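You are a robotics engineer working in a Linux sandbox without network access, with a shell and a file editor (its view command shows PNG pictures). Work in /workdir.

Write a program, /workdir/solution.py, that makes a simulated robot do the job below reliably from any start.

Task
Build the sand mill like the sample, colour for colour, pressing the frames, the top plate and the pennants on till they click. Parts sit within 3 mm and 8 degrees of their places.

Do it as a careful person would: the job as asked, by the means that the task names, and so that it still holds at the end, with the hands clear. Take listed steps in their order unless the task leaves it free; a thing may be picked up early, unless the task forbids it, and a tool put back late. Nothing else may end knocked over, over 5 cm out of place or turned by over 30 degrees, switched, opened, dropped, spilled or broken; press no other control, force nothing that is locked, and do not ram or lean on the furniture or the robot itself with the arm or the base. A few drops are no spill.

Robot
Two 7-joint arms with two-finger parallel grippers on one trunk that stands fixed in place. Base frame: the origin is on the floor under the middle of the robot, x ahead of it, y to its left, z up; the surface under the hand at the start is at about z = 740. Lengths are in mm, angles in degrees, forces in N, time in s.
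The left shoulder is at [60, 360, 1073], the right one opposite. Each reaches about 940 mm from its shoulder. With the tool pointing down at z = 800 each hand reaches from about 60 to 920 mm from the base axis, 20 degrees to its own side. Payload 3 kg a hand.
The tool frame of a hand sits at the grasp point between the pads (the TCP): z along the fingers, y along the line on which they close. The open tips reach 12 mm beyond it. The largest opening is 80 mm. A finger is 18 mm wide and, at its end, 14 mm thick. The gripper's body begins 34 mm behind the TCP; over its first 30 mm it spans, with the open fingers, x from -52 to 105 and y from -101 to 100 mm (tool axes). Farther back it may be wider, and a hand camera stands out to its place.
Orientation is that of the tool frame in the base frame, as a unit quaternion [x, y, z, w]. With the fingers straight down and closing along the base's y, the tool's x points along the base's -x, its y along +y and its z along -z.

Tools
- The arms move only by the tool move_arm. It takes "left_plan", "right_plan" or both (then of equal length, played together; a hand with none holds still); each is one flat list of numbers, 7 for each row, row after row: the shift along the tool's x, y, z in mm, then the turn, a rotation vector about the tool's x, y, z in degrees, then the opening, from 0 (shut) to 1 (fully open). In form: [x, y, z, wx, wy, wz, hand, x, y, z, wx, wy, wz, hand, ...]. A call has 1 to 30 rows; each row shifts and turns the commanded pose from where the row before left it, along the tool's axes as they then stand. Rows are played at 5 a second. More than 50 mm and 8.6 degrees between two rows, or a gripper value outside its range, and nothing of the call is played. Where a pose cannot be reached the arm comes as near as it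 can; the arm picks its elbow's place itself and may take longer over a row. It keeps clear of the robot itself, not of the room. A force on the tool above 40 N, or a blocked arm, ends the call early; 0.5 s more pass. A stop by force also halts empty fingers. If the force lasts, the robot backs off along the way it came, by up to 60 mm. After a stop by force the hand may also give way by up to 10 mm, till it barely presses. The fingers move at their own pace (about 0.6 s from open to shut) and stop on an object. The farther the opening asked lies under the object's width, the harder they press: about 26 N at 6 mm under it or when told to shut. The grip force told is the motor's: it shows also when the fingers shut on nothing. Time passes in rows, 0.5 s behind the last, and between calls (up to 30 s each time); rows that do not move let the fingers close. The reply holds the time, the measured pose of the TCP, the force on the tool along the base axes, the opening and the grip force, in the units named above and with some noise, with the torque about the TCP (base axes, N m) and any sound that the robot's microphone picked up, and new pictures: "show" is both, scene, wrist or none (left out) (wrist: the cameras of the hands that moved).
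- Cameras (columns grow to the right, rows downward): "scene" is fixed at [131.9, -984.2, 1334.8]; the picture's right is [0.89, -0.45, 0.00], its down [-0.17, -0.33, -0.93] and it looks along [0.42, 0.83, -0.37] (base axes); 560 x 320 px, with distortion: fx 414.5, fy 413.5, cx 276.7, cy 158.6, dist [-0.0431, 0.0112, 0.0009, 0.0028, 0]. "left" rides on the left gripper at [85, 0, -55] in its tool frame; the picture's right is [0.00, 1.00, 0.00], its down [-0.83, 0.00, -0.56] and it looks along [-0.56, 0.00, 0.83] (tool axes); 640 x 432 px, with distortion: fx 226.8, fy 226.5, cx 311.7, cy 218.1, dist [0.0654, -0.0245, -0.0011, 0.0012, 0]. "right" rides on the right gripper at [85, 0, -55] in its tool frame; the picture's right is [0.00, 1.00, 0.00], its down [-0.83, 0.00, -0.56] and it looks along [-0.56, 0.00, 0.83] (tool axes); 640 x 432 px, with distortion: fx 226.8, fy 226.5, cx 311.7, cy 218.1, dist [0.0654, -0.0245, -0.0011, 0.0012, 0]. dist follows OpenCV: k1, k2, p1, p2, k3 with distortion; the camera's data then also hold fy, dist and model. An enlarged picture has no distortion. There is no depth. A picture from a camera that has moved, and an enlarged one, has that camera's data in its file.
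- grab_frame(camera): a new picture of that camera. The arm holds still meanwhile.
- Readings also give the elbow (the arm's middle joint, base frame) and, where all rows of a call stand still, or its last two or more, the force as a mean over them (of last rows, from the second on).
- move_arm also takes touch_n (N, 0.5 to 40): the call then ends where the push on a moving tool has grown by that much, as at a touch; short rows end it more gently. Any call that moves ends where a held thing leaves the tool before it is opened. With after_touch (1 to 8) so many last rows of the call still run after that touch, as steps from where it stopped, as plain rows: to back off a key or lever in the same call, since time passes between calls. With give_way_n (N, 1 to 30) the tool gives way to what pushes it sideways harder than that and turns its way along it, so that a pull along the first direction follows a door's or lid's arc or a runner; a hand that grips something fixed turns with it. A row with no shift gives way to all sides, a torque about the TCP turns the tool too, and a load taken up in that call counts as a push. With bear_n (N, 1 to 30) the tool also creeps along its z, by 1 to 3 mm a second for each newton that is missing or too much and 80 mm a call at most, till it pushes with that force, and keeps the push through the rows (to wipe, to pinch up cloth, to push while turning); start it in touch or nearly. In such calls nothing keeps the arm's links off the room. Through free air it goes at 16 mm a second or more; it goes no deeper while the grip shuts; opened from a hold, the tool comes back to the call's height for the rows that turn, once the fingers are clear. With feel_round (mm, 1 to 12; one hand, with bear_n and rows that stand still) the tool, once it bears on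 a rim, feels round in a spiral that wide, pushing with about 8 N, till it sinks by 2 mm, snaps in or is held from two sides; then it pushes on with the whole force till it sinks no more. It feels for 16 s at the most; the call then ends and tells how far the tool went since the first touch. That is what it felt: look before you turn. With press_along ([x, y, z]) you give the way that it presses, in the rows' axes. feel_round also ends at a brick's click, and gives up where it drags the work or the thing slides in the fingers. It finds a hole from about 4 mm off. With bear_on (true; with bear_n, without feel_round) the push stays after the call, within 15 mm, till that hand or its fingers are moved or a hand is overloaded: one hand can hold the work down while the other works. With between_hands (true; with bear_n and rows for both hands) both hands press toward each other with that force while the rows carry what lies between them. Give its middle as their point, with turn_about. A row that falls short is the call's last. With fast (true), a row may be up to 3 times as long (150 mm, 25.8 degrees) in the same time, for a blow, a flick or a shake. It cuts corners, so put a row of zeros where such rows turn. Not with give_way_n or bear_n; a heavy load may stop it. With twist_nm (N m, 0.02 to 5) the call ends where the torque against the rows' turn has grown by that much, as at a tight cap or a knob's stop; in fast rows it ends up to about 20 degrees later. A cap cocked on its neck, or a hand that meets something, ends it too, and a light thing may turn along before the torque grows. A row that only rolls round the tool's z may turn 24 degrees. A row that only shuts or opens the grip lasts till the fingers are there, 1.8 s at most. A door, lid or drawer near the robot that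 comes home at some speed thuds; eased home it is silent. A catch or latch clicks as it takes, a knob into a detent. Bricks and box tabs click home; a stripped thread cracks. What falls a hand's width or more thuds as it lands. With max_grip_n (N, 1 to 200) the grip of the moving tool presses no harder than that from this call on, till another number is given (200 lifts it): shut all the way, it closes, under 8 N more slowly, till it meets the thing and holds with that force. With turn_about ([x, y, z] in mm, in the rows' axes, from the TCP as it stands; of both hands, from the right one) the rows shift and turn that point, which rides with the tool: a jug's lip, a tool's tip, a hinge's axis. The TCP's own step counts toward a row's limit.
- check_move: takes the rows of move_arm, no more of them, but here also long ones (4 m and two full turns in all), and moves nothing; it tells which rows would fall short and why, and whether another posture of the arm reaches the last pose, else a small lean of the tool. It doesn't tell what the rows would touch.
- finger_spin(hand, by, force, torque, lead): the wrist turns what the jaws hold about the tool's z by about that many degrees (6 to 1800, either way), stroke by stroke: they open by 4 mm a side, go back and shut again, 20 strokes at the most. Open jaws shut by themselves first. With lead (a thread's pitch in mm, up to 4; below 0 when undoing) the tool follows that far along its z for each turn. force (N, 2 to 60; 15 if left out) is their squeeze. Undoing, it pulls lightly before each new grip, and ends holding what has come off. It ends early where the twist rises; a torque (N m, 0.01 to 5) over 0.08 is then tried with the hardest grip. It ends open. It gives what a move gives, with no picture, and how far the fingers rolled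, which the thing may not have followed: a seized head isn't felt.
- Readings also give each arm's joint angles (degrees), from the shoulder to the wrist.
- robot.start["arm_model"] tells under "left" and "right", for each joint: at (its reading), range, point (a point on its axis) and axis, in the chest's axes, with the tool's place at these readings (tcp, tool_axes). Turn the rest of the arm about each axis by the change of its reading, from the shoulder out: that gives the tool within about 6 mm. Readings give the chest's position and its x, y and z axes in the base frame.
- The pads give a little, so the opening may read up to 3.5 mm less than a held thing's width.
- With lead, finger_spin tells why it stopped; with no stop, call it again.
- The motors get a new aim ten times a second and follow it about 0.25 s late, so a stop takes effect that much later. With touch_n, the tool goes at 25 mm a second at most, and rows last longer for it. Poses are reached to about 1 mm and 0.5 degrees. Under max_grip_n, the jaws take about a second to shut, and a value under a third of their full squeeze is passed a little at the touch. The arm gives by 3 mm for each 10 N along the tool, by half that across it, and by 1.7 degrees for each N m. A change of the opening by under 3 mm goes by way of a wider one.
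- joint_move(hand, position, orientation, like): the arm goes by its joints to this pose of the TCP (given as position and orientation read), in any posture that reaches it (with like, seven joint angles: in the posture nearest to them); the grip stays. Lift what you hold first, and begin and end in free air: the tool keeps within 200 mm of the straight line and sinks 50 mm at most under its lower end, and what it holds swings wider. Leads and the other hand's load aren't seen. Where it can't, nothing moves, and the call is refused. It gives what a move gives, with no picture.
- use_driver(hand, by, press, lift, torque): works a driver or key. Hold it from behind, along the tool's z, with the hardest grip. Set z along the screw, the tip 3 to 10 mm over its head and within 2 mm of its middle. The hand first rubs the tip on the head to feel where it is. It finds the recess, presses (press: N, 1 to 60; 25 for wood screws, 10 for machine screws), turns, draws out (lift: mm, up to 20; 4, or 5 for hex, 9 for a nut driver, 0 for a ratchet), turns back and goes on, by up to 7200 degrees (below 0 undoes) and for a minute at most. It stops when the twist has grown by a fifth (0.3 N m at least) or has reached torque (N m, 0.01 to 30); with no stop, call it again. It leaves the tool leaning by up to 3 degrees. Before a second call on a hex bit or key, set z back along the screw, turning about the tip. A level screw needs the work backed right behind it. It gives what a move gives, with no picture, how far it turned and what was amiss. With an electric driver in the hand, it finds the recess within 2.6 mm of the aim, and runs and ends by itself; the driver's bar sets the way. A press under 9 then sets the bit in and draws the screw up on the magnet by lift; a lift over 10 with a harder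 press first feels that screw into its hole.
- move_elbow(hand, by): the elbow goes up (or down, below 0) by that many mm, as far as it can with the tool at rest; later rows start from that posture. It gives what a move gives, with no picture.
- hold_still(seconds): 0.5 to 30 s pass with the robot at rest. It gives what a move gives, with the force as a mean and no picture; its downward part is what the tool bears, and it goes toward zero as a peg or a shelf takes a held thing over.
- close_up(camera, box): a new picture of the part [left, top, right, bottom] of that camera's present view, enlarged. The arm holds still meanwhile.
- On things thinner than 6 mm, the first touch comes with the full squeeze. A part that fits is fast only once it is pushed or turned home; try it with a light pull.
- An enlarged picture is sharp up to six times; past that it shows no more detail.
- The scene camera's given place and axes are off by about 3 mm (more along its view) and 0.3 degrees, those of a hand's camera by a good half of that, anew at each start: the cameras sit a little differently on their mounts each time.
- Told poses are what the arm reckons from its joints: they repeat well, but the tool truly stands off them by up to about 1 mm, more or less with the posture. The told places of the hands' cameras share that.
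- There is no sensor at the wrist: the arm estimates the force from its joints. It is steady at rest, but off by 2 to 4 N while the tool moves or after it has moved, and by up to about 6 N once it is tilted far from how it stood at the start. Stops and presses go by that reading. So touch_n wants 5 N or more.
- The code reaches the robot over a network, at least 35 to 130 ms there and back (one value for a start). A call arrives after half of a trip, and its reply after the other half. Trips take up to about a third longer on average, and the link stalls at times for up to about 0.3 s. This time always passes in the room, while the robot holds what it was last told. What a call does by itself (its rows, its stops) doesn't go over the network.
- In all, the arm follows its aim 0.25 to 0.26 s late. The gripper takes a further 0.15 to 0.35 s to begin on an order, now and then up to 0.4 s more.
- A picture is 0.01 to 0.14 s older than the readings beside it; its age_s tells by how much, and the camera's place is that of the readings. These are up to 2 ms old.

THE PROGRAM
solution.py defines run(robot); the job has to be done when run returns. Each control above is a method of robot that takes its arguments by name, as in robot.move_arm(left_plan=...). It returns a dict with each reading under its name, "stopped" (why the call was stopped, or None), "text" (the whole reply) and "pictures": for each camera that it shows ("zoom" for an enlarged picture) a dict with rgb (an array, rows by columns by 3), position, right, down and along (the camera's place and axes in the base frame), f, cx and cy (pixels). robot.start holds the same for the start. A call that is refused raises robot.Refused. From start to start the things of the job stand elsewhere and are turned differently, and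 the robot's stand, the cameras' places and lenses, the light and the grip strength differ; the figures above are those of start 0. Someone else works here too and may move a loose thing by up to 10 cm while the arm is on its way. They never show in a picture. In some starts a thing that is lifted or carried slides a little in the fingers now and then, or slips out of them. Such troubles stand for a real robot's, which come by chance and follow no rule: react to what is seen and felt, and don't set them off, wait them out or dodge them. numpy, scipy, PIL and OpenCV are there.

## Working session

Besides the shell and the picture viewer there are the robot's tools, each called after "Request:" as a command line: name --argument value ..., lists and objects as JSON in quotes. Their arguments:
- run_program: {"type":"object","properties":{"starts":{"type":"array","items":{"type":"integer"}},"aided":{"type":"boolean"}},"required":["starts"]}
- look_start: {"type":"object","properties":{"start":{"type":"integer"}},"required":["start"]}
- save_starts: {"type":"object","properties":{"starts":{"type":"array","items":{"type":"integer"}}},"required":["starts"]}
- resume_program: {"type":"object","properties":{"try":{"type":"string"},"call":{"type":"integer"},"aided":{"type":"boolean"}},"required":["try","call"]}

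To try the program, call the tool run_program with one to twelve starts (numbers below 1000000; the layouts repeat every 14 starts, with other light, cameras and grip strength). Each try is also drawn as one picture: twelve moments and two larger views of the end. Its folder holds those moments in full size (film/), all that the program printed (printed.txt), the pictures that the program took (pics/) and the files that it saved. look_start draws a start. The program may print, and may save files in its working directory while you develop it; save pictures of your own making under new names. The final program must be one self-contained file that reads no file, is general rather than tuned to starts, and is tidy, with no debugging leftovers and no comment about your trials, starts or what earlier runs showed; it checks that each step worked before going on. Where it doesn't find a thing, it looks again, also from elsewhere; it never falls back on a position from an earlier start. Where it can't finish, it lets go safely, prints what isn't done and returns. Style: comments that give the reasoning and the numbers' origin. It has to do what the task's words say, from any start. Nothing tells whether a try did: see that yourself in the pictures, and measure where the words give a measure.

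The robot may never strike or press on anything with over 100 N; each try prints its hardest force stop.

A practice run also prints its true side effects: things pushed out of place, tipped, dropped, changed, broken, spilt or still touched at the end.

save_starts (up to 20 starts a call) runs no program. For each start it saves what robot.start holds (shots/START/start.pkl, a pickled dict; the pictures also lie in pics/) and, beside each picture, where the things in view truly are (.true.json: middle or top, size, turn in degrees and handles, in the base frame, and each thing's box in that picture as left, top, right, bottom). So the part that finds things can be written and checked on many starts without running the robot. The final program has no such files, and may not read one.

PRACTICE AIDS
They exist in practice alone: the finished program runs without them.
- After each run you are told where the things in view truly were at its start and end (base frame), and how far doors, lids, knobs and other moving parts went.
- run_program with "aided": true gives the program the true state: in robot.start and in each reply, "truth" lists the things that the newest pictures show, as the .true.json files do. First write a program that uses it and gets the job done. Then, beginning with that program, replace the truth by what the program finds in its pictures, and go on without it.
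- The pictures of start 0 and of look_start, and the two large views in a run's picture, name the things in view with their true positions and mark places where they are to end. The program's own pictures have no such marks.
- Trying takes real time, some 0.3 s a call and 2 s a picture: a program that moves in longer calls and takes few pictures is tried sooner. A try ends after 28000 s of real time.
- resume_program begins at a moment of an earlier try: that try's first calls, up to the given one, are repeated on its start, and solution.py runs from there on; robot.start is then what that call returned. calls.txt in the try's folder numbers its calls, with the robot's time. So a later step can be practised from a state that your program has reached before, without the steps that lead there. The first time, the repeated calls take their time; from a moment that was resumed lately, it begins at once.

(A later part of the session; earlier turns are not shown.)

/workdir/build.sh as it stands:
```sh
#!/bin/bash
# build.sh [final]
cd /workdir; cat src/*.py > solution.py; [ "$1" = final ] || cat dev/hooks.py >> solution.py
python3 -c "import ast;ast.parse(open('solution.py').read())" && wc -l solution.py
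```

```bash
cd /workdir && sed -n 290,520p src/h_job.py; cat dev/hooks.py; cat dev/sum.sh
```

```text
        arm = self.arm
        inside = kind.entry / 2 + 0.3 if kind.clicks else min(kind.entry - 1.7, 5.3)
        arm.go(raised(target, kind.entry + 5), step=15, touch_n=10)
        arm.go(raised(target, kind.entry + 2))
        while True:
            above = (arm.tool - target)[2, 3]
            if arm.lag > (1.3 if above < inside else 2) or above < (inside if kind.clicks else -4):
                return above < inside
            arm.nudge(0, 0, -1 if kind.clicks else -np.clip(above / 5, 1.2, 2.5))

    def seat(self, part, move):
        """A part that catches on a rim is lifted and tried a little aside; dragging it would pop joints."""
        arm, kind, target = self.arm, part.kind, move.put
        for offset in ((0, 0), (1.7, 0), (-1.7, 0), (0, 1.7), (0, -1.7), (3.4, 0), (-3.4, 0)):
            self.travel(target)
            self.measure_held()
            self.measure_base(part.base)
            place = alike(kind, part.place, move.put @ self.held)
            target = place @ inv(self.held)
            if kind is WHEEL:                        # share the room between the walls with the fingers
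                along = inv(self.held)[0, 3]
                target = shift(-np.sign(along) * np.clip(abs(along) - 11.5, 0, 3.5) / 2 * place[:3, 0]) @ target
            hand = np.vstack([arm.body, finger_points(arm.gap + 1)])
            if self.relief_for(part).depth(raised(target, 3)[None], hand, 0)[0] > 0 and (
                    norm(turn_between(target, move.put)) > 5 or norm((target - move.put)[:3, 3]) > 5):
                raise Trouble('it has slipped too far in the fingers')
            if self.lower(kind, shift(apply(turn(Z, heading(target[:3, 0])), (*offset, 0))) @ target):
                part.done = True
                self.let_go(arm.gap)
                part.pose = part.place if kind.axis is None else place
                return self.check(part, 4, 7)       # the seats have under 3 mm of play
            arm.go(raised(target, kind.entry + 15), step=10)
        raise Trouble('it would not go into its seat')

    def check(self, part, distance, degrees):
        """Looks whether a part sits in its place within these bounds."""
        kind, others = part.kind, self.things(part)
        view = self.arm.look_at(*part.thing, 10)
        T = refine(view, kind, part.colours, part.pose, others,
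                   (1, 1, 0.3, 0.5, 0.5, 10) if kind is PENNANT else (5, 5, 1, 5, 5, 5))
        score = support(view, kind.shape, part.colours, T, others)
        if score is not None and not (score > LIKELY and close_to(kind, T, part.place, distance, degrees)):
            part.done, part.pose = False, T if score > LIKELY else None
            raise Trouble('it does not sit right')

    def reach(self, options):
        """Takes an empty hand to the cheapest of these (cost, arm, pose, opening) that it can get to."""
        relief = Relief(self.things())
        for _, arm, tool, opening in (options[k] for k in cheapest([o[0] for o in options], 30)):
            self.use(arm)
            route = relief.route(arm, arm.tool, tool, opening)
            if route and arm.short_at(route) is None:
                arm.opening = opening
                arm.go(*route)
                return tool
        raise Trouble('it is out of reach for pressing')

    def bear_down(self, part, depth):
        """Creeps down till it clicks; says whether it did.

        A click takes about 4 N.  The push ends at 12 N, or at 8 N on a pennant, which levers on the tower.
        """
        snaps, lowest = self.times_heard('snap'), self.arm.tool[2, 3] - depth
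        while self.arm.lag < (4 if part.kind is PENNANT else 6) and self.arm.tool[2, 3] > lowest:
            self.arm.nudge(0, 0, -0.7)
            if self.times_heard('snap') > snaps:
                return True
        return False

    def press(self, part):
        """Presses on a part with the fingertips.  Were it gripped, its jump at the click could jerk the
        joints below open."""
        presses, relief, options = presses_of(part.kind), self.relief_for(part), []
        for arm in self.arms:
            tools, cost = (a[0] for a in presses.costs(relief, arm, part.kind, [part.pose]))
            options += [(cost[i, k] + presses.dislikes[k] + norm(turn_between(arm.tool, tools[i, k])) / 100
                         + (arm is not self.arm), arm, raised(tools[i, k], 30), presses.widths[k])
                        for i, k in np.ndindex(cost.shape)]
        hover = self.reach(options)
        self.arm.go(raised(hover, -20), step=15, touch_n=10)
        self.arm.go(raised(hover, -25))
        part.pressed |= self.bear_down(part, 9) or self.joints_open() < 0
        self.arm.go(hover, step=15)

    def press_from_front(self, part):
        """Presses on a part that is built over: a frame gripped by its walls, the plate on its ends."""
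        relief, options = Relief(self.things()), []
        points = [(0, -25, 28)] if part.kind is PLATE else [(0, -22, 15), (0, -22, 41)]
        for arm, point, side, lean in itertools.product(self.arms, points, SIDES, (60, 71)):
            tool = part.pose @ hand_pose(point, 90 * side, lean * side)
            if relief.depth(tool[None], arm.body, 0)[0] < 0:
                before = shift(0, -45, 0) @ tool
                options.append((relief.costs(arm, before[None], 70)[0], arm, before, WIDEST))
        before = self.reach(options)
        arm, tool = self.arm, shift(0, 45, 0) @ before
        arm.go(tool, step=10, touch_n=10)
        if part.kind is FRAME:
            arm.open_to(0)
        self.bear_down(part, 9)
        arm.go(arm.tool)
        arm.open_to(WIDEST)
        arm.go(tool, before, step=10)

    def shut_joints(self):
        """A joint that has popped open clicks again only under a push on its own part, so all are tried."""
        for part in self.parts:
            if part.pressed and self.joints_open() > 0:
                self.attempt(part, self.press if part is self.top() or part.kind is PENNANT
                             else self.press_from_front)

    def set_down(self, part, put, held):
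        self.travel(put)
        self.measure_held()
        tool = put @ held @ inv(alike(part.kind, self.held, held))
        hand = np.vstack([self.arm.body, finger_points(self.arm.gap + 2 * TIGHT_PLAY)])
        relief = Relief(self.things())
        if relief.depth(tool[None], hand, 0)[0] > 8:  # it has slipped, and the hand cannot make up for that
            tool = put
        points = np.vstack([hand, apply(self.held, part.kind.shape.hull)])
        tool = raised(tool, min(40, relief.depth(tool[None], points, 0)[0] + 0.5))
        self.arm.go(raised(tool, 6), step=15, touch_n=10)
        self.arm.go(tool, step=3)
        self.let_go(self.arm.gap)
        part.shifts += 1
        self.measure(part)

    def carry_out(self, part, move):
        self.pick_up(part, move)
        if move.seats:
            self.seat(part, move)
        else:
            self.set_down(part, move.put, move.held)

    def recover(self):
        """Lifts the hand clear and empties it, on a free spot if it still holds something."""
        arm, part, relief = self.arm, self.load, Relief(self.things())
        arm.wait(1)
        arm.play([T for T in (raised(arm.tool, height) for height in (10, 20, 30))
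                  if relief.depth(T[None], arm.body, 0, PLATE_Z - 6)[0] < 10] or [arm.tool])
        if self.holding():
            grasp = Grasps([(inv(self.held), arm.gap, 0)])
            for goals, later in self.places_aside(part, arm.tool[:3, 3]):
                puts, cost = grasp.costs(relief, arm, part.kind, goals)
                for k in cheapest((cost + later[:, None, None]).ravel(), 3):
                    if self.holding():
                        with contextlib.suppress(Trouble):
                            return self.set_down(part, puts.reshape(-1, 4, 4)[k], self.held)
        if self.load:
            part.last_seen, self.load = arm.tool[:3, 3], None
            arm.open_to(arm.gap + 10)

    # The whole job

    def attempt(self, part, step):
        """Does one step with a part; if it goes wrong, leaves the hand empty and clear."""
        try:
            step(part)
            return True
        except Trouble as trouble:
            print(f'{part}: {trouble}')
            part.troubles[str(trouble)] += 1
            with contextlib.suppress(Trouble):
                self.recover()
            return False

    def advance(self, part):
        if part.pose is None:
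            self.search(part)
        if not part.done and close_to(part.kind, part.pose, part.place, 2.5, 6):   # it has fallen into place
            part.done, part.pose = True, part.place if part.kind.axis is None else part.pose
        if not part.done:
            self.carry_out(*self.next_move(part))
        elif not part.finished:
            self.press(part)
            if not part.pressed:
                raise Trouble('it did not click')

    def inspect(self):
        """Looks whether the parts that lie open on the mill have stayed there.  Says whether all have."""
        built_on = [p.base for p in self.parts if p.done and p.kind.clicks]
        lying = [p for p in self.parts
                 if p.done and not p.pressed and not (p.kind in (PAN, WHEEL) and p.base in built_on)]
        with contextlib.suppress(Trouble):
            self.go_to_lookout(BEFORE_MILL)
            for part in lying:
                with contextlib.suppress(Trouble):
                    self.check(part, 6, 12)          # from so far off, only a knock shows
        return all(p.done for p in lying)

    def next_part(self):
        return next((p for p in self.parts if p.base.done and not p.finished and not p.given_up), None)

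    def build(self):
        self.find_foot()
        self.survey()
        for part in self.parts:
            if part.pose is None:
                self.attempt(part, self.search)
        pops = 0
        for _ in range(150):
            part = self.next_part()
            if part is None and self.inspect():
                break
            if part and not self.attempt(part, self.advance):
                self.look_round(part)
                self.inspect()
            if self.times_heard('pop') > pops:
                pops = self.times_heard('pop')
                self.shut_joints()
        self.use(None)

    def left_undone(self):
        return ([f'the {p} is not {"pressed home" if p.done else "in its place"}' for p in self.parts if not p.finished]
                + ['a joint of the tower has popped open'] * (self.joints_open() > 0))


def run(robot):
    builder = Builder(robot)
    try:
        builder.build()
    except (Trouble, robot.Refused) as trouble:
        print('Stopped:', trouble)
        if builder.arm:
            with contextlib.suppress(Trouble, robot.Refused):
                builder.recover()
    undone = builder.left_undone()
    print('Not done: ' + '; '.join(undone) if undone else 'The sand mill is built.')


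# ---- development hooks (not part of the final program) ----
import time as _time, pickle as _pickle, traceback as _tb
np.set_printoptions(precision=1, suppress=True, linewidth=200)
_S = dict(b=None, n=0, t=0, calls=0, t0=_time.process_time(), truth={})
_log = open('log.txt', 'w')
def log(*a): _log.write(f"[{_S['t']:.0f}s c{_S['calls']} p{_S['n']}] " + ' '.join(map(str, a)) + '\n'); _log.flush()
_print = print
def print(*a): log('!!', *a)
def fmt(T): return 'None' if T is None else f'{T[:3, 3]} y{heading(T[:3, 0]):.1f} t{angle(T[:3, 2], Z):.1f}'
def fmtt(T): return f'{T[:3, 3].round()} yaw{heading(-T[:3, 0]):.0f} pitch{np.degrees(np.arcsin(-T[2, 0])):.0f} roll{np.degrees(np.arcsin(T[2, 1])):.0f}'
def _wrap(cls, name):
    def deco(f):
        old = getattr(cls, name); setattr(cls, name, lambda self, *a, **k: f(old, self, *a, **k))
    return deco
@_wrap(Arm, 'take')
def _(old, self, reply):
    old(self, reply); _S['t'] = reply.get('time_s', _S['t']); _S['calls'] += 1
    if reply.get('heard'): log('  heard', reply['heard'])
    if reply.get('stopped') or 'joint' in str([v for k, v in reply.items() if 'reach' in k]) or 'short by' in reply['text']: log('  STOP', self.side, reply['stopped'], [v for k, v in reply.items() if 'reach' in k], fmtt(self.tool), self.read('joint angles'))
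    if reply.get('truth') and reply.get('pictures'): _S['truth'] = reply['truth']
    if f'{self.side}_joint angles' in reply: _Q.append((self.side, self.work, self.tool, self.read('joint angles'), self.read('elbow')))
_Q = []
@_wrap(Arm, 'short_at')
def _(old, self, poses):
    r = old(self, poses); _S['calls'] += 1
    if r is not None: log('  short at', r, 'of', len(poses), self.side, fmtt(poses[r]), 'cost', self.posture(poses[r][None])[0], 'twist %.0f' % self.twist(poses[r]), _S.get('why'))
    return r
@_wrap(View, '__init__')
def _(old, self, picture, camera, gains=1.0, hand=()):
    old(self, picture, camera, gains, hand); _S['n'] += 1; _S['view'] = self; b = _S['b']
    _pickle.dump(dict(pic={k: picture[k] for k in ('f', 'cx', 'cy')}, camera=camera, gains=gains, hand=[T for _, T in hand], work=b.arms[0].work, truth=_S['truth'],
                      poses=[p.pose for p in (b.foot, *b.parts)], done=[p.done for p in (b.foot, *b.parts)], load=b.load and b.parts.index(b.load), held=b.held), open(f"v{_S['n']:03d}.pkl", 'wb'))
def terr(part, T):
    if T is None or not _S['truth']: return ''
    c = apply(T, part.kind.shape.centre); W = inv(_S['b'].arms[0].work)
    e = [c - apply(W, t['centre']) for t in _S['truth'] if t['name'].startswith(part.colours[-1]) and t['name'].endswith(part.kind.name)]
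    return f'err{min(e, key=norm)}' if e else ''
@_wrap(Bench, 'identify')
def _(old, self, view, parts, near, reach):
    t = _time.process_time(); r = old(self, view, parts, near, reach); log('  identify', near.round(), reach, '->', r[2], '%.2f' % r[0], fmt(r[1]), terr(r[2], r[1]), '%.1fs' % (_time.process_time() - t)); return r
@_wrap(Bench, 'centre_on')
def _(old, self, foot): old(self, foot); log('foot', fmt(foot), 'mounts', *[(a.mount - CAMERA)[:3, 3] for a in self.arms])
@_wrap(Bench, 'read_sample')
def _(old, self): old(self); log('sample', *[p.colours[0] for p in self.parts[2:8]])
@_wrap(Bench, 'measure')
def _(old, self, part):
    P = part.pose; r = old(self, part); T = part.pose
    log('  measure', part, fmt(T), '' if T is None else f'moved{(T - P)[:3, 3]} s{likeness(_S["view"], part.kind, part.colours, T, self.things(part)):.2f}', terr(part, T)); return r
@_wrap(Bench, 'measure_held')
def _(old, self):
    P = self.held; r = old(self); part = self.load; T = alike(part.kind, self.held, P)
    log('  held d', (T - P)[:3, 3], P[:3, :3] @ turn_between(P, T), 'gap', self.arm.gap, f's{likeness(_S["view"], part.kind, part.colours, self.arm.tool @ self.held):.2f}', terr(part, self.arm.tool @ T)); return r
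@_wrap(Bench, 'measure_base')
def _(old, self, base):
    P = base.pose; r = old(self, base); o = self.things(base) + ([(self.load.kind.shape, self.arm.tool @ self.held)] if self.load else [])
    log('  base', base, fmt(base.pose), 'd', (base.pose - P)[:3, 3], 's%.2f' % (support(_S['view'], base.kind.shape, base.colours, base.pose, o) or -1), terr(base, base.pose)); return r
@_wrap(Builder, 'lower')
def _(old, self, kind, target):
    c = _S['calls']; r = old(self, kind, target); log('  lower', r, 'off', (self.arm.tool - target)[:3, 3], 'F', self.arm.read('ft_force'), 'calls', _S['calls'] - c); return r
@_wrap(Builder, 'carry_out')
def _(old, self, part, move):
    log('MOVE', part, 'seat' if move.seats else 'ASIDE', move.arm.side, 'cost %.1f w%.0f s%.0f' % (move.cost, move.width, move.slide), fmtt(move.pick), '->', fmtt(move.put)); return old(self, part, move)
@_wrap(Builder, '__init__')
def _(old, self, robot): _S['b'] = self; old(self, robot)
_run = run
def run(robot):
    cm = robot.check_move
    def check(**k):
        r = cm(**k); _S['why'] = r['text'][r['text'].find('('):][:110]; return r
    try: robot.check_move = check
    except Exception: pass
    try: _run(robot)
    except Exception: log('CRASH', _tb.format_exc())
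    log('END cpu %.0f' % (_time.process_time() - _S['t0'])); _pickle.dump(_Q, open('joints.pkl', 'wb'))
@_wrap(Builder, 'bear_down')
def _(old, self, part, depth):
    c = _S['calls']; _S['trace'] = []
    try: return old(self, part, depth)
    finally: log('  press', part, self.arm.side, fmtt(self.arm.tool), 'calls', _S['calls'] - c, *_S['trace'][-2:]); _S['trace'] = None
@_wrap(Arm, 'nudge')
def _(old, self, *v):
    old(self, *v)
    if _S.get('trace') is not None: _S['trace'].append('z%.1f/lag%.1f/F%s' % (self.tool[2, 3], (self.tool - self.aim)[2, 3], self.read('ft_force').round().astype(int)))
@_wrap(Builder, 'check')
def _(old, self, part, *a):
    global close_to
    ct = close_to
    def spy(kind, A, B, *b): log('  check', part, (apply(A, kind.shape.centre) - apply(B, kind.shape.centre)), turn_between(alike(kind, A, B), B), 's%.2f' % support(_S['view'], kind.shape, part.colours, A, self.things(part))); return ct(kind, A, B, *b)
    close_to = spy
    try: return old(self, part, *a)
    except Trouble: log('  CHECK FAILED', part); raise
    finally: close_to = ct
#!/bin/bash
for d in $(ls -dv /workdir/runs/$1_*); do echo "== $(basename $d) snaps $(grep -c 'heard.*snap' $d/log.txt) moves $(grep -c MOVE $d/log.txt) misses $(grep -c 'lower False' $d/log.txt)"; grep -E "heard|!!|STOP|CHECK|CRASH|Error" $d/log.txt | grep -v "heard snap$" | sed -E 's/ +/ /g' | cut -c1-${W:-150}; done
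```

```bash
cd /workdir && ./build.sh && ls runs | tail -12 && cat dev/lg.sh && cat dev/show.py | head -40
```

```text
2235 solution.py
023_start3
023_start4
023_start5
024_start5
025_start1
026_start12
026_start13
026_start14
026_start5
026_start6
026_start7
026_start9
#!/bin/bash
# lg.sh RUN [pattern to drop]
grep -v -E "${2:-identify}" /workdir/runs/$1/log.txt | grep -v -E '^\s+[~^]+$|in <lambda>|old = getattr|, in _$' | sed -E 's/ +/ /g; s/\[ /[/g; s/ \]/]/g' | cut -c1-${W:-170}
exec(open('/workdir/dev/runlib.py').read())
a = sys.argv[1:]; plain = '-p' in a; a = [x for x in a if x != '-p']
ims = []; run = None
for x in a:
    if '_' in x or 'start' in x: run = x
    else: ims.append(overlay(run, int(x), plain=plain))
tile(ims, '/tmp/show.png', cols=2 if len(ims) in (2, 4) else 3, w=760 if len(ims) in (1, 2, 4) else 560)
```

Request:
run_program --starts '[7,12,21,26]' --aided true

```text
start 7: the program ran to its end; ended at 851 s after 630 calls; force stops 0; side effects: none; picture: runs/027_start7/film.png
truly, at the start (base frame, mm): white catch pan middle [736.0, -342.0, 756.0], turned 56.0 degrees; purple pail middle [717.0, 98.0, 754.0], turned 43.0 degrees; yellow mill wheel middle [471.0, 109.0, 770.0], turned 33.0 degrees; pink mill wheel middle [459.0, 14.0, 770.0], turned -45.0 degrees; orange mill wheel middle [522.0, 71.0, 770.0], turned -138.0 degrees; yellow hopper middle [808.0, -256.0, 773.0], turned -45.0 degrees; green sieve middle [735.0, -194.0, 760.0], turned -45.0 degrees; blue frame middle [627.0, 49.0, 781.0], turned -117.0 degrees; red frame middle [740.0, -16.0, 781.0], turned -126.0 degrees; green frame middle [567.0, 185.0, 781.0], turned -176.0 degrees; white top plate middle [527.0, -34.0, 761.0], turned -137.0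 degrees; red pennant middle [604.0, -210.0, 770.0], turned 139.0 degrees; red pennant middle [785.0, -61.0, 782.0], turned -92.0 degrees; teal mill foot middle [662.0, -75.0, 767.0], turned -45.0 degrees; sample mill middle [852.0, -155.0, 878.0], turned -45.0 degrees; mill work board middle [663.0, -72.0, 751.0], turned -45.0 degrees
truly, at the end (base frame, mm): white catch pan middle [647.0, -59.0, 765.0], turned 135.0 degrees; purple pail middle [693.0, -104.0, 771.0], turned 82.0 degrees; yellow mill wheel middle [648.0, -60.0, 805.0], turned -45.0 degrees; pink mill wheel middle [648.0, -60.0, 857.0], turned -45.0 degrees; orange mill wheel middle [649.0, -61.0, 909.0], turned 135.0 degrees; yellow hopper middle [648.0, -60.0, 952.0], turned -48.0 degrees; green sieve middle [649.0, -60.0, 974.0], turned -46.0 degrees; blue frame middle [648.0, -60.0, 805.0], turned 135.0 degrees; red frame middle [648.0, -60.0, 857.0], turned 135.0 degrees; green frame middle [648.0, -60.0, 909.0], turned 135.0 degrees; white top plate middle [648.0, -60.0, 941.0], turned -45.0 degrees; red pennant middle [684.0, -96.0, 973.0], turned -47.0 degrees; red pennant middle [622.0, -34.0, 973.0], turned -45.0 degrees

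start 12: the program ran to its end; ended at 668 s after 515 calls; force stops 0; side effects: none; picture: runs/027_start12/film.png
truly, at the start (base frame, mm): white catch pan middle [599.0, 62.0, 760.0], turned 13.0 degrees; purple pail middle [601.0, -69.0, 766.0], turned -3.0 degrees; yellow mill wheel middle [717.0, 308.0, 770.0], turned -90.0 degrees; pink mill wheel middle [611.0, 319.0, 770.0], turned -114.0 degrees; orange mill wheel middle [717.0, 208.0, 770.0], turned -90.0 degrees; yellow hopper middle [690.0, -152.0, 773.0], turned -90.0 degrees; green sieve middle [670.0, -79.0, 760.0], turned -3.0 degrees; blue frame middle [802.0, 156.0, 781.0], turned 72.0 degrees; red frame middle [861.0, 58.0, 778.0], turned 107.0 degrees; green frame middle [809.0, 333.0, 781.0], turned 79.0 degrees; white top plate middle [629.0, 201.0, 761.0], turned -6.0 degrees; red pennant middle [698.0, -16.0, 782.0], turned 167.0 degrees; red pennant middle [617.0, -228.0, 763.0], turned 140.0 degrees; sample mill middle [793.0, -111.0, 878.0], turned -90.0 degrees; paddle wheel axle middle [675.0, -309.0, 770.0], turned -90.0 degrees; yellow cabin middle [715.0, -418.0, 768.0], turned -85.0 degrees
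truly, at the end (base frame, mm): white catch pan middle [715.0, 100.0, 765.0], turned 90.0 degrees; purple pail middle [716.0, 36.0, 771.0], turned -3.0 degrees; yellow mill wheel middle [715.0, 100.0, 805.0], turned -90.0 degrees; pink mill wheel middle [716.0, 101.0, 857.0], turned -90.0 degrees; orange mill wheel middle [716.0, 99.0, 909.0], turned -90.0 degrees; yellow hopper middle [716.0, 101.0, 952.0], turned -90.0 degrees; green sieve middle [717.0, 101.0, 974.0], turned -3.0 degrees; blue frame middle [716.0, 101.0, 805.0], turned 90.0 degrees; red frame middle [716.0, 101.0, 857.0], turned 90.0 degrees; green frame middle [716.0, 101.0, 909.0], turned 90.0 degrees; white top plate middle [716.0, 101.0, 941.0], turned -90.0 degrees; red pennant middle [716.0, 50.0, 973.0], turned -88.0 degrees; red pennant middle [622.0, -23.0, 782.0], turned -179.0 degrees; sample mill middle [793.0, -111.0, 878.0], turned -90.0 degrees; paddle wheel axle middle [675.0, -309.0, 770.0], turned -90.0 degrees; teal mill foot middle [716.0, 80.0, 767.0], turned -90.0 degrees

start 21: the program ran to its end; ended at 820 s after 624 calls; force stops 0; side effects: none; picture: runs/027_start21/film.png
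truly, at the start (base frame, mm): white catch pan middle [736.0, -342.0, 756.0], turned 56.0 degrees; purple pail middle [717.0, 98.0, 754.0], turned 43.0 degrees; yellow mill wheel middle [471.0, 109.0, 770.0], turned 33.0 degrees; pink mill wheel middle [459.0, 14.0, 770.0], turned -45.0 degrees; orange mill wheel middle [522.0, 71.0, 770.0], turned -138.0 degrees; yellow hopper middle [808.0, -256.0, 773.0], turned -45.0 degrees; green sieve middle [735.0, -194.0, 760.0], turned -45.0 degrees; blue frame middle [627.0, 49.0, 781.0], turned -117.0 degrees; red frame middle [740.0, -16.0, 781.0], turned -126.0 degrees; green frame middle [567.0, 185.0, 781.0], turned -176.0 degrees; white top plate middle [527.0, -34.0, 761.0], turned -137.0 degrees; red pennant middle [604.0, -210.0, 770.0], turned 139.0 degrees; red pennant middle [785.0, -61.0, 782.0], turned -92.0 degrees; teal mill foot middle [662.0, -75.0, 767.0], turned -45.0 degrees; sample mill middle [852.0, -155.0, 878.0], turned -45.0 degrees; mill work board middle [663.0, -72.0, 751.0], turned -45.0 degrees
truly, at the end (base frame, mm): white catch pan middle [648.0, -59.0, 765.0], turned 135.0 degrees; purple pail middle [694.0, -105.0, 771.0], turned 101.0 degrees; yellow mill wheel middle [648.0, -60.0, 805.0], turned -45.0 degrees; pink mill wheel middle [648.0, -60.0, 857.0], turned -45.0 degrees; orange mill wheel middle [648.0, -60.0, 909.0], turned 135.0 degrees; yellow hopper middle [648.0, -60.0, 952.0], turned -49.0 degrees; green sieve middle [648.0, -60.0, 974.0], turned -46.0 degrees; blue frame middle [648.0, -60.0, 805.0], turned 135.0 degrees; red frame middle [648.0, -60.0, 857.0], turned -45.0 degrees; green frame middle [648.0, -60.0, 909.0], turned 135.0 degrees; white top plate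 middle [648.0, -60.0, 941.0], turned -45.0 degrees; red pennant middle [684.0, -96.0, 973.0], turned -45.0 degrees; red pennant middle [622.0, -34.0, 973.0], turned -46.0 degrees

start 26: the program ran to its end; ended at 711 s after 541 calls; force stops 0; side effects: none; picture: runs/027_start26/film.png
truly, at the start (base frame, mm): white catch pan middle [599.0, 62.0, 760.0], turned 13.0 degrees; purple pail middle [601.0, -69.0, 766.0], turned -3.0 degrees; yellow mill wheel middle [717.0, 308.0, 770.0], turned -90.0 degrees; pink mill wheel middle [611.0, 319.0, 770.0], turned -114.0 degrees; orange mill wheel middle [717.0, 208.0, 770.0], turned -90.0 degrees; yellow hopper middle [690.0, -152.0, 773.0], turned -90.0 degrees; green sieve middle [670.0, -79.0, 760.0], turned -3.0 degrees; blue frame middle [802.0, 156.0, 781.0], turned 72.0 degrees; red frame middle [861.0, 58.0, 778.0], turned 107.0 degrees; green frame middle [809.0, 333.0, 781.0], turned 79.0 degrees; white top plate middle [629.0, 201.0, 761.0], turned -6.0 degrees; red pennant middle [698.0, -16.0, 782.0], turned 167.0 degrees; red pennant middle [617.0, -228.0, 763.0], turned 140.0 degrees; sample mill middle [793.0, -111.0, 878.0], turned -90.0 degrees; paddle wheel axle middle [675.0, -309.0, 770.0], turned -90.0 degrees; teal mill foot middle [715.0, 79.0, 767.0], turned -90.0 degrees
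truly, at the end (base frame, mm): white catch pan middle [715.0, 100.0, 765.0], turned 90.0 degrees; purple pail middle [716.0, 35.0, 771.0], turned -4.0 degrees; yellow mill wheel middle [715.0, 100.0, 805.0], turned -90.0 degrees; pink mill wheel middle [716.0, 100.0, 857.0], turned -91.0 degrees; orange mill wheel middle [716.0, 99.0, 909.0], turned -90.0 degrees; yellow hopper middle [716.0, 99.0, 952.0], turned -90.0 degrees; green sieve middle [716.0, 99.0, 974.0], turned -1.0 degrees; blue frame middle [716.0, 100.0, 805.0], turned 90.0 degrees; red frame middle [716.0, 100.0, 857.0], turned 90.0 degrees; green frame middle [716.0, 100.0, 909.0], turned 90.0 degrees; white top plate middle [716.0, 100.0, 941.0], turned -91.0 degrees; red pennant middle [715.0, 49.0, 973.0], turned -90.0 degrees; red pennant middle [717.0, 137.0, 973.0], turned -84.0 degrees
```

```bash
cd /workdir && dev/sum.sh 027; W=200 dev/lg.sh 027_start12 'short at' | tail -60
```

```text
== 027_start7 snaps 9 moves 17 misses 0
[595s c437 p100] heard pop
[595s c438 p100] heard pop
[649s c481 p104] heard pop
[769s c562 p109] STOP left stopped in row 18 (left hand): the arm was blocked (forearm on something outside); the commanded pose is now the measured o
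[769s c562 p109] !! red pennant: stopped in row 18 (left hand): the arm was blocked (forearm on something outside); the commanded pose is now the meas
[851s c630 p124] !! The sand mill is built.
== 027_start12 snaps 5 moves 15 misses 0
[631s c484 p102] STOP right None ['row 18 (row 18: joint 6, 7 at its end (1 is at the shoulder); short by 12.0 mm and 0.0 degrees)'] [ 267. -282. 276.
[631s c484 p102] !! red pennant: out of reach
[634s c486 p102] STOP right None ['row 1 (row 1: joint 6, 7 at its end (1 is at the shoulder); short by 8.0 mm and 0.0 degrees)'] [ 267. -283. 279.] y
[635s c487 p102] STOP right None ['row 1 (row 1: joint 6, 7 at its end (1 is at the shoulder); short by 7.0 mm and 3.0 degrees)'] [ 264. -274. 278.] y
[636s c488 p102] STOP right None ['row 1 (row 1: joint 6, 7 at its end (1 is at the shoulder); short by 9.0 mm and 2.0 degrees)'] [ 249. -266. 275.] y
[637s c489 p102] STOP right None ['row 1 (row 1: joint 5, 6, 7 at its end (1 is at the shoulder); short by 10.0 mm and 3.0 degrees)'] [ 257. -273. 274
[639s c490 p102] STOP right None ['row 2 (row 2: joint 5, 6 at its end (1 is at the shoulder); short by 34.0 mm and 8.0 degrees)'] [ 228. -258. 272.] 
[640s c491 p102] STOP right None ['row 1 (row 1: joint 5, 6 at its end (1 is at the shoulder); short by 11.0 mm and 4.0 degrees)'] [ 237. -266. 270.] 
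[640s c491 p102] !! red pennant: out of reach
[643s c493 p102] STOP right None ['row 1 (row 1: joint 5, 6 at its end (1 is at the shoulder); short by 9.0 mm and 0.0 degrees)'] [ 237. -266. 271.] y
[644s c494 p102] STOP right None ['row 1 (row 1: joint 5, 6 at its end (1 is at the shoulder); short by 15.0 mm and 6.0 degrees)'] [ 238. -264. 270.] 
[645s c495 p102] STOP right None ['row 1 (row 1: joint 5, 6 at its end (1 is at the shoulder); short by 20.0 mm and 5.0 degrees)'] [ 230. -260. 268.] 
[646s c496 p102] STOP right None ['row 1 (row 1: joint 5, 6 at its end (1 is at the shoulder); short by 24.0 mm and 6.0 degrees)'] [ 234. -263. 267.] 
[647s c497 p102] STOP right None ['row 1 (row 1: joint 5, 6 at its end (1 is at the shoulder); short by 12.0 mm and 2.0 degrees)'] [ 215. -253. 265.] 
[649s c498 p102] STOP right None ['row 2 (row 2: joint 5, 6 at its end (1 is at the shoulder); short by 29.0 mm and 7.0 degrees)'] [ 219. -256. 267.] 
[649s c498 p102] !! red pennant: out of reach
[651s c500 p102] STOP right None ['row 1 (row 1: joint 5, 6 at its end (1 is at the shoulder); short by 6.0 mm and 0.0 degrees)'] [ 218. -256. 270.] y
[652s c501 p102] STOP right None ['row 1 (row 1: joint 5, 6 at its end (1 is at the shoulder); short by 16.0 mm and 7.0 degrees)'] [ 218. -252. 269.] 
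[653s c502 p102] STOP right None ['row 1 (row 1: joint 5, 6 at its end (1 is at the shoulder); short by 27.0 mm and 6.0 degrees)'] [ 214. -249. 268.] 
[654s c503 p102] STOP right None ['row 1 (row 1: joint 5, 6 at its end (1 is at the shoulder); short by 22.0 mm and 5.0 degrees)'] [ 222. -258. 267.] 
[655s c504 p102] STOP right None ['row 1 (row 1: joint 5, 6 at its end (1 is at the shoulder); short by 12.0 mm and 2.0 degrees)'] [ 205. -247. 264.] 
[657s c505 p102] STOP right None ['row 1 (row 1: joint 5, 6 at its end (1 is at the shoulder); short by 23.0 mm and 5.0 degrees)'] [ 214. -255. 263.] 
[657s c505 p102] !! red pennant: out of reach
[660s c507 p102] STOP right None ['row 1 (row 1: joint 5, 6 at its end (1 is at the shoulder); short by 6.0 mm and 0.0 degrees)'] [ 214. -256. 267.] y
[660s c508 p102] STOP right None ['row 1 (row 1: joint 5, 6 at its end (1 is at the shoulder); short by 20.0 mm and 7.0 degrees)'] [ 214. -253. 265.] 
[661s c509 p102] STOP right None ['row 1 (row 1: joint 5, 6 at its end (1 is at the shoulder); short by 38.0 mm and 7.0 degrees)'] [ 210. -250. 264.] 
[662s c510 p102] STOP right None ['row 1 (row 1: joint 5, 6 at its end (1 is at the shoulder); short by 22.0 mm and 4.0 degrees)'] [ 218. -258. 263.] 
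[664s c511 p102] STOP right None ['row 1 (row 1: joint 5, 6 at its end (1 is at the shoulder); short by 22.0 mm and 3.0 degrees)'] [ 200. -248. 261.] 
[665s c512 p102] STOP right None ['row 1 (row 1: joint 5, 6 at its end (1 is at the shoulder); short by 21.0 mm and 3.0 degrees)'] [ 185. -238. 260.] 
[666s c513 p102] STOP right None ['row 2 (row 2: joint 5, 6 at its end (1 is at the shoulder); short by 30.0 mm and 5.0 degrees)'] [ 193. -245. 262.] 
[666s c513 p102] !! Stopped: out of reach
[668s c515 p102] STOP right None ['row 1 (row 1: joint 5, 6 at its end (1 is at the shoulder); short by 6.0 mm and 0.0 degrees)'] [ 193. -245. 265.] y
[668s c515 p102] !! Not done: the red pennant is not in its place
== 027_start21 snaps 10 moves 17 misses 1
[583s c443 p103] heard pop, pop, pop
[637s c488 p107] heard pop
[687s c524 p107] STOP right None ['row 6 (row 6: joint 6 at its end (1 is at the shoulder); short by 6.0 mm and 0.0 degrees)'] [-20. -63. 209.] yaw91 
[687s c524 p107] !! white top plate: out of reach
[820s c624 p120] !! The sand mill is built.
== 027_start26 snaps 6 moves 15 misses 4
[711s c541 p114] !! The sand mill is built.
[493s c386 p84] MOVE green sieve seat left cost 1.2 w54 s0 [158. -47. 19.] yaw105 pitch-0 roll0 -> [-21. 2. 233.] yaw105 pitch0 roll0
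[499s c388 p85] measure green sieve [158.2 -45.9 -0.4] y-3.2 t0.0 moved[-0.1 0.9 -0.3] s0.75 err[0. -0.4 0.1]
[506s c394 p86] held d [0.1 0. -0.3] [0.3 0. 0.] gap 52.2 s0.73 err[-0.5 0.3 -0.5]
[510s c396 p87] held d [0.1 -0. -0.1] [0.1 0.1 0.] gap 52.2 s0.74 err[0.1 -0.1 -1.]
[510s c397 p88] base yellow hopper [-21. 2.2 179.7] y134.2 t0.0 d [-0.4 0.2 -0.5] s0.82 err[-0.6 0.2 -0.3]
[520s c407 p88] lower True off [-0.2 0.9 0.2] F [-2. 1.2 3.9] calls 10
[524s c411 p89] check green sieve [-0.6 0.5 -0.] [-0. -0.2 0.] s0.97
[524s c412 p89] MOVE red pennant ASIDE left cost 20.2 w4 s0 [100. -16. 31.] yaw-58 pitch-60 roll0 -> [105. -89. 30.] yaw-45 pitch-60 roll0
[533s c414 p90] measure red pennant [97.2 -8.9 0.1] y-103.6 t0.1 moved[-0.1 1.7 0.1] s0.93 err[0.2 1.4 0.3]
[542s c420 p91] held d [-0. 0.2 -0.1] [0.3 -0. -0.2] gap 3.2 s0.80 err[-0.8 1.3 -0.2]
[544s c422 p92] held d [0. 0.1 -0.] [-0. -0. -0.1] gap 3.2 s0.84 err[-0.3 0.6 0.3]
[552s c428 p93] measure red pennant [101.3 -85.7 0.1] y-89.7 t0.0 moved[0.3 -0.3 -0.4] s0.92 err[-0.5 0.4 0.2]
[552s c429 p93] MOVE red pennant seat left cost 0.6 w4 s0 [101. -86. 31.] yaw-90 pitch-0 roll0 -> [23. 1. 220.] yaw-1 pitch-0 roll-0
[558s c432 p94] measure red pennant [101.7 -84.8 0.1] y-89.5 t0.1 moved[0.4 0.9 -0.] s0.81 err[0. 1.4 0.2]
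[565s c438 p95] held d [-2.6 0. 1.2] [0.3 0.5 0.2] gap 3.5 s0.19 err[0. 0.2 -2.1]
[571s c440 p96] held d [-0. -0. -0.] [-0.2 -0. -0.9] gap 3.5 s0.21 err[0.6 -0.1 -2.6]
[571s c441 p97] base white top plate [-21.2 1.8 178.8] y-0.6 t0.0 d [-0.6 -0.2 -0.4] s0.82 err[-0.8 -0.2 -1.2]
[581s c450 p97] lower True off [-0.1 -0.2 3.5] F [0.3 1. 0.1] calls 9
[584s c454 p98] check red pennant [1. 0.2 0.1] [-0. -0. -1.6] s0.90
[592s c463 p98] heard snap
[592s c463 p98] press red pennant left [22. 8. 263.] yaw-0 pitch-0 roll0 calls 5 z264.5/lag1.1/F[-1 1 2] z263.5/lag0.8/F[0 1 3]
[599s c466 p98] MOVE red pennant ASIDE right cost 24.2 w2 s0 [325. -104. 27.] yaw-170 pitch9 roll-20 -> [101. -101. 53.] yaw-90 pitch-60 roll0
[606s c468 p99] measure red pennant [282.4 -97. -4.] y-129.6 t70.3 moved[2.3 1.6 0.6] s0.89 err[1.9 -0.1 1.1]
[612s c474 p100] held d [-0.3 0.1 1.6] [-0.6 -0.4 0.2] gap 1.5 s0.82 err[0.5 0.6 -0.8]
[617s c477 p101] held d [0. 0. 0.] [0. -0. 0.] gap 1.5 s0.83 err[-0.1 1.1 0.7]
[625s c483 p102] measure red pennant [101.2 -85.9 0.2] y-89.6 t0.1 moved[0.1 -1.2 -1.] s0.89 err[-0.5 0.4 0.3]
[631s c484 p102] STOP right None ['row 18 (row 18: joint 6, 7 at its end (1 is at the shoulder); short by 12.0 mm and 0.0 degrees)'] [267. -282. 276.] yaw179 pitch0 roll-29 [27.4 -7.4 10.5 134.5 149.8
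[631s c484 p102] !! red pennant: out of reach
[634s c486 p102] STOP right None ['row 1 (row 1: joint 6, 7 at its end (1 is at the shoulder); short by 8.0 mm and 0.0 degrees)'] [267. -283. 279.] yaw179 pitch1 roll-29 [27.5 -8. 10.5 134.7 149.5 -33
[635s c487 p102] STOP right None ['row 1 (row 1: joint 6, 7 at its end (1 is at the shoulder); short by 7.0 mm and 3.0 degrees)'] [264. -274. 278.] yaw175 pitch3 roll-28 [13.6 -6.5 22.5 132.2 153.8 -3
[636s c488 p102] STOP right None ['row 1 (row 1: joint 6, 7 at its end (1 is at the shoulder); short by 9.0 mm and 2.0 degrees)'] [249. -266. 275.] yaw172 pitch5 roll-28 [-21.6 -5.8 57. 128.9 158.6 -3
[637s c489 p102] STOP right None ['row 1 (row 1: joint 5, 6, 7 at its end (1 is at the shoulder); short by 10.0 mm and 3.0 degrees)'] [257. -273. 274.] yaw169 pitch6 roll-27 [-19.8 -7.2 53.9 129.9 161
[639s c490 p102] STOP right None ['row 2 (row 2: joint 5, 6 at its end (1 is at the shoulder); short by 34.0 mm and 8.0 degrees)'] [228. -258. 272.] yaw161 pitch10 roll-27 [-54.9 -7.4 90.4 125.1 163. 
[640s c491 p102] STOP right None ['row 1 (row 1: joint 5, 6 at its end (1 is at the shoulder); short by 11.0 mm and 4.0 degrees)'] [237. -266. 270.] yaw159 pitch11 roll-25 [-46.3 -7.9 80.9 126.8 164.8
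[640s c491 p102] !! red pennant: out of reach
[643s c493 p102] STOP right None ['row 1 (row 1: joint 5, 6 at its end (1 is at the shoulder); short by 9.0 mm and 0.0 degrees)'] [237. -266. 271.] yaw159 pitch11 roll-25 [-45.9 -7.8 80.5 126.7 164.8 
[644s c494 p102] STOP right None ['row 1 (row 1: joint 5, 6 at its end (1 is at the shoulder); short by 15.0 mm and 6.0 degrees)'] [238. -264. 270.] yaw158 pitch11 roll-25 [-47.2 -7.3 81.7 126.5 164.4
[645s c495 p102] STOP right None ['row 1 (row 1: joint 5, 6 at its end (1 is at the shoulder); short by 20.0 mm and 5.0 degrees)'] [230. -260. 268.] yaw156 pitch12 roll-25 [-57.2 -6.7 92.9 125.4 162.6
[646s c496 p102] STOP right None ['row 1 (row 1: joint 5, 6 at its end (1 is at the shoulder); short by 24.0 mm and 6.0 degrees)'] [234. -263. 267.] yaw155 pitch12 roll-24 [-52.1 -6.5 87.6 126.3 162.3
[647s c497 p102] STOP right None ['row 1 (row 1: joint 5, 6 at its end (1 is at the shoulder); short by 12.0 mm and 2.0 degrees)'] [215. -253. 265.] yaw151 pitch15 roll-23 [-71.7 -8.7 107.5 122.8 164.
[649s c498 p102] STOP right None ['row 2 (row 2: joint 5, 6 at its end (1 is at the shoulder); short by 29.0 mm and 7.0 degrees)'] [219. -256. 267.] yaw150 pitch15 roll-23 [-68.5 -7.1 105. 123.8 162.5
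[649s c498 p102] !! red pennant: out of reach
[651s c500 p102] STOP right None ['row 1 (row 1: joint 5, 6 at its end (1 is at the shoulder); short by 6.0 mm and 0.0 degrees)'] [218. -256. 270.] yaw150 pitch16 roll-23 [-63.8 -7.5 100. 123.9 163.2 
[652s c501 p102] STOP right None ['row 1 (row 1: joint 5, 6 at its end (1 is at the shoulder); short by 16.0 mm and 7.0 degrees)'] [218. -252. 269.] yaw149 pitch16 roll-22 [-68.2 -8. 103.5 123.1 164.9
[653s c502 p102] STOP right None ['row 1 (row 1: joint 5, 6 at its end (1 is at the shoulder); short by 27.0 mm and 6.0 degrees)'] [214. -249. 268.] yaw147 pitch16 roll-22 [-74.3 -8.3 109.8 122.1 164.
[654s c503 p102] STOP right None ['row 1 (row 1: joint 5, 6 at its end (1 is at the shoulder); short by 22.0 mm and 5.0 degrees)'] [222. -258. 267.] yaw145 pitch17 roll-21 [-63.8 -7. 99.8 124.5 163.2 
[655s c504 p102] STOP right None ['row 1 (row 1: joint 5, 6 at its end (1 is at the shoulder); short by 12.0 mm and 2.0 degrees)'] [205. -247. 264.] yaw141 pitch19 roll-20 [-80.3 -8.9 116.9 121.3 164.
[657s c505 p102] STOP right None ['row 1 (row 1: joint 5, 6 at its end (1 is at the shoulder); short by 23.0 mm and 5.0 degrees)'] [214. -255. 263.] yaw139 pitch19 roll-19 [-73.7 -7.9 110.1 123. 164.2
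[657s c505 p102] !! red pennant: out of reach
[660s c507 p102] STOP right None ['row 1 (row 1: joint 5, 6 at its end (1 is at the shoulder); short by 6.0 mm and 0.0 degrees)'] [214. -256. 267.] yaw139 pitch19 roll-19 [-71.7 -7.1 108.7 123.3 162.3
[660s c508 p102] STOP right None ['row 1 (row 1: joint 5, 6 at its end (1 is at the shoulder); short by 20.0 mm and 7.0 degrees)'] [214. -253. 265.] yaw138 pitch20 roll-19 [-73.8 -8. 109.8 122.6 164.3
[661s c509 p102] STOP right None ['row 1 (row 1: joint 5, 6 at its end (1 is at the shoulder); short by 38.0 mm and 7.0 degrees)'] [210. -250. 264.] yaw138 pitch20 roll-19 [-76. -8.5 112. 122.2 164.9 
[662s c510 p102] STOP right None ['row 1 (row 1: joint 5, 6 at its end (1 is at the shoulder); short by 22.0 mm and 4.0 degrees)'] [218. -258. 263.] yaw136 pitch20 roll-18 [-69.7 -7. 106.2 124.1 163.1
[664s c511 p102] STOP right None ['row 1 (row 1: joint 5, 6 at its end (1 is at the shoulder); short by 22.0 mm and 3.0 degrees)'] [200. -248. 261.] yaw133 pitch22 roll-17 [-83.5 -9.6 120.3 120.6 164.
[665s c512 p102] STOP right None ['row 1 (row 1: joint 5, 6 at its end (1 is at the shoulder); short by 21.0 mm and 3.0 degrees)'] [185. -238. 260.] yaw129 pitch23 roll-15 [-92.8 -11.4 130.3 117.5 164
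[666s c513 p102] STOP right None ['row 2 (row 2: joint 5, 6 at its end (1 is at the shoulder); short by 30.0 mm and 5.0 degrees)'] [193. -245. 262.] yaw128 pitch24 roll-15 [-90.2 -8.7 128.4 120.1 162.
[666s c513 p102] !! Stopped: out of reach
[668s c515 p102] STOP right None ['row 1 (row 1: joint 5, 6 at its end (1 is at the shoulder); short by 6.0 mm and 0.0 degrees)'] [193. -245. 265.] yaw129 pitch24 roll-15 [-86.7 -9.1 124.3 119.7 163.8
[668s c515 p102] !! Not done: the red pennant is not in its place
[668s c515 p102] END cpu 141
```

```bash
cd /workdir && W=220 dev/lg.sh 027_start7 'short at|identify' | sed -n '/c3[6-9][0-9] /,$p' | head -90
```

```text
[512s c367 p88] lower True off [-0.1 -0. 0.4] F [0.2 -1.9 2.9] calls 18
[517s c371 p89] check orange wheel [-0.1 -0.1 0.7] [-0. 0.2 0.2] s0.98
[517s c372 p89] MOVE white top plate seat right cost 2.6 w48 s0 [-123. -67. 12.] yaw88 pitch-0 roll0 -> [-21. 1. 192.] yaw180 pitch-0 roll-0
[522s c374 p90] measure white top plate [-123. -67.1 -0.3] y87.8 t0.0 moved[-0.4 -0.3 0.3] s0.85 err[1. -0.5 -0.3]
[529s c380 p91] held d [0.4 -0. 0.3] [0. 0.2 0.1] gap 47.1 s0.76 err[0.3 -0.6 -0.5]
[534s c382 p92] held d [0. 0.1 -0.] [0. 0. -0.1] gap 47.1 s0.77 err[1.1 0.4 -0.8]
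[534s c383 p93] base green frame [-21.3 1.2 127.3] y0.0 t0.0 d [-0.5 0.1 0.] s0.85 err[0.4 0.1 -0.7]
[542s c390 p93] lower True off [0.2 0. 3.2] F [-0.4 -0.3 -1.7] calls 7
[546s c394 p94] check white top plate [0.3 -0.1 1.4] [-0. -0.1 0.2] s0.97
[554s c403 p94] heard snap
[554s c403 p94] press white top plate right [-22. 1. 203.] yaw-180 pitch-0 roll0 calls 5 z203.6/lag0.6/F[0 0 -1] z202.9/lag0.6/F[0 0 0]
[555s c405 p94] MOVE yellow hopper seat right cost 0.0 w54 s0 [232. -23. 38.] yaw105 pitch0 roll-0 -> [-21. 1. 218.] yaw105 pitch0 roll0
[561s c407 p95] measure yellow hopper [231.7 -23.9 0.5] y0.5 t0.0 moved[-0.3 -0.8 0.] s0.79 err[0.2 -0.8 -0.5]
[568s c413 p96] held d [0.5 0.3 -0.7] [-0.3 -0.2 0.] gap 51.7 s0.65 err[0.1 -0.5 -0.3]
[573s c415 p97] held d [0. -0. 0.] [0.1 0. -0.] gap 51.7 s0.77 err[1. -0.6 -0.]
[573s c416 p98] base white top plate [-20.6 0.9 179.7] y-0.1 t0.0 d [0.7 -0.4 0.3] s0.95 err[1.1 -0.2 -0.3]
[583s c428 p98] lower True off [0. 0.2 -1.] F [-0.7 -0.5 3.1] calls 12
[587s c432 p99] check yellow hopper [0.2 0.5 -0.6] [0. 0.2 -0.] s0.98
[587s c433 p99] MOVE green sieve seat right cost 2.3 w54 s0 [137. -33. 20.] yaw105 pitch10 roll-0 -> [-20. 0. 233.] yaw105 pitch10 roll-0
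[592s c435 p100] measure green sieve [136.7 -32.4 -0.4] y0.5 t0.0 moved[0. -0.4 -0.7] s0.77 err[0.6 -1. 0.1]
[595s c437 p100] heard pop
[595s c438 p100] heard pop
[599s c441 p101] held d [-0.1 0. -0.7] [0.1 -0.2 -0.] gap 51.7 s0.84 err[0.6 -1. -0.3]
[603s c443 p102] held d [-0.1 0. 0.1] [-0. -0. 0.] gap 51.7 s0.83 err[0.5 -1. -0.8]
[603s c444 p103] base yellow hopper [-22. 1.3 181.1] y100.4 t0.0 d [-1.4 0.4 0.4] s0.94 err[0.4 -0.5 0.1]
[612s c454 p103] lower True off [-0.3 0.1 -0.] F [0.9 -1.2 2.1] calls 10
[616s c458 p104] check green sieve [0.6 0.1 -1.4] [0.1 0. 0.] s0.98
[632s c466 p104] heard snap
[632s c466 p104] press blue frame left [-21. -21. 64.] yaw90 pitch60 roll0 calls 2 z63.9/lag0.3/F[0 0 -2] z64.0/lag1.1/F[-1 1 1]
[649s c481 p104] heard pop
[650s c483 p104] press red frame left [-20. -21. 116.] yaw90 pitch60 roll0 calls 10 z115.7/lag5.9/F[-2 0 11] z115.7/lag6.6/F[-1 0 12]
[667s c492 p104] heard snap
[667s c492 p104] press green frame left [-21. -21. 168.] yaw-90 pitch-60 roll-0 calls 1 z168.2/lag1.0/F[0 -2 2]
[698s c514 p104] press white top plate right [-21. -24. 204.] yaw90 pitch60 roll-0 calls 14 z203.8/lag5.5/F[-1 0 14] z203.8/lag6.2/F[-1 0 14]
[701s c518 p104] MOVE red pennant seat right cost 1.1 w4 s0 [63. -135. 19.] yaw-11 pitch0 roll-0 -> [23. 1. 220.] yaw165 pitch-0 roll0
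[708s c520 p105] measure red pennant [62. -135. -11.9] y-176.1 t0.1 moved[-1.2 0.3 -0.1] s0.83 err[-0.1 0.3 0.2]
[715s c526 p106] held d [-0.1 0. 0.] [0.1 -0. 0.2] gap 3.4 s0.48 err[-0.9 0.2 -0.]
[724s c529 p107] held d [0.1 0. 0.1] [0.1 0.1 -0.5] gap 3.4 s0.80 err[2.2 -0.8 -0.5]
[724s c530 p108] base white top plate [-19.9 1.6 179.8] y0.1 t0.0 d [0.7 0.7 0.1] s0.93 err[0.4 0.5 -0.2]
[732s c538 p108] lower True off [-0.3 -0.1 3.8] F [1.3 -1.3 -1.5] calls 8
[736s c542 p109] check red pennant [-1. -0. 0.2] [-0.1 0.1 1.4] s0.91
[751s c547 p109] heard snap
[760s c558 p109] press blue frame left [-20. -21. 64.] yaw91 pitch60 roll-0 calls 11 z63.9/lag5.8/F[-5 0 16] z63.9/lag6.5/F[-5 0 15]
[769s c562 p109] STOP left stopped in row 18 (left hand): the arm was blocked (forearm on something outside); the commanded pose is now the measured one [] [-409. -11. 328.] yaw40 pitch12 roll13 [86. -55.5 -41.5 152.1 -5
[769s c562 p109] !! red pennant: stopped in row 18 (left hand): the arm was blocked (forearm on something outside); the commanded pose is now the measured one
[792s c575 p113] check purple pail [1.5 1.1 -0.1] [-0.3 0.6 0.] s0.76
[792s c576 p114] check yellow hopper [0.3 0.4 -0.4] [-2.2 -0.2 0.] s0.67
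[792s c577 p115] check green sieve [2.9 0.1 -1.2] [0. 0. -0.] s0.94
[792s c578 p116] check red pennant [-0.1 0.7 1.1] [0.2 0.2 3.2] s0.91
[803s c589 p116] heard snap
[803s c589 p116] press red pennant right [18. 1. 264.] yaw90 pitch0 roll-0 calls 7 z264.6/lag1.6/F[1 -1 0] z263.7/lag1.4/F[1 -1 1]
[804s c591 p116] MOVE red pennant seat right cost 0.4 w4 s0 [187. -62. 31.] yaw120 pitch0 roll-0 -> [-64. 2. 220.] yaw-180 pitch0 roll-0
[809s c593 p117] measure red pennant [187.3 -63.1 0.1] y-59.9 t0.1 moved[0.5 -1.3 -0.1] s0.94 err[0.7 -1.2 0.2]
[816s c599 p118] held d [-0.3 -0. -0.3] [0.2 -0.1 -2.] gap 3.4 s0.80 err[0.9 -1.6 -0.5]
[822s c601 p119] held d [-0.3 0.1 -0.] [0. -0.3 -0.7] gap 3.4 s0.81 err[2.5 0.1 -0.2]
[822s c602 p120] base white top plate [-19.7 1.3 179.4] y0.3 t0.0 d [0.2 -0.3 -0.4] s0.95 err[0.6 0.2 -0.6]
[831s c610 p120] lower True off [0.5 -0.2 3.2] F [0.3 -0.9 -1.3] calls 8
[835s c614 p121] check red pennant [-1.6 -0.1 0.2] [-0.1 -0.1 -0.7] s0.94
[843s c624 p121] heard snap
[843s c624 p121] press red pennant right [-63. 9. 264.] yaw-180 pitch0 roll-0 calls 6 z264.6/lag0.6/F[1 -1 0] z264.0/lag0.7/F[1 -1 0]
[848s c627 p122] check purple pail [1. 1.4 0.1] [-0.4 0.6 0.] s0.75
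[848s c628 p123] check yellow hopper [0.1 0.5 0.4] [-2.7 -0.1 0.] s0.64
[848s c629 p124] check green sieve [2.9 -0. -0.9] [0.1 0.1 -0.] s0.95
[851s c630 p124] !! The sand mill is built.
[851s c630 p124] END cpu 174
```

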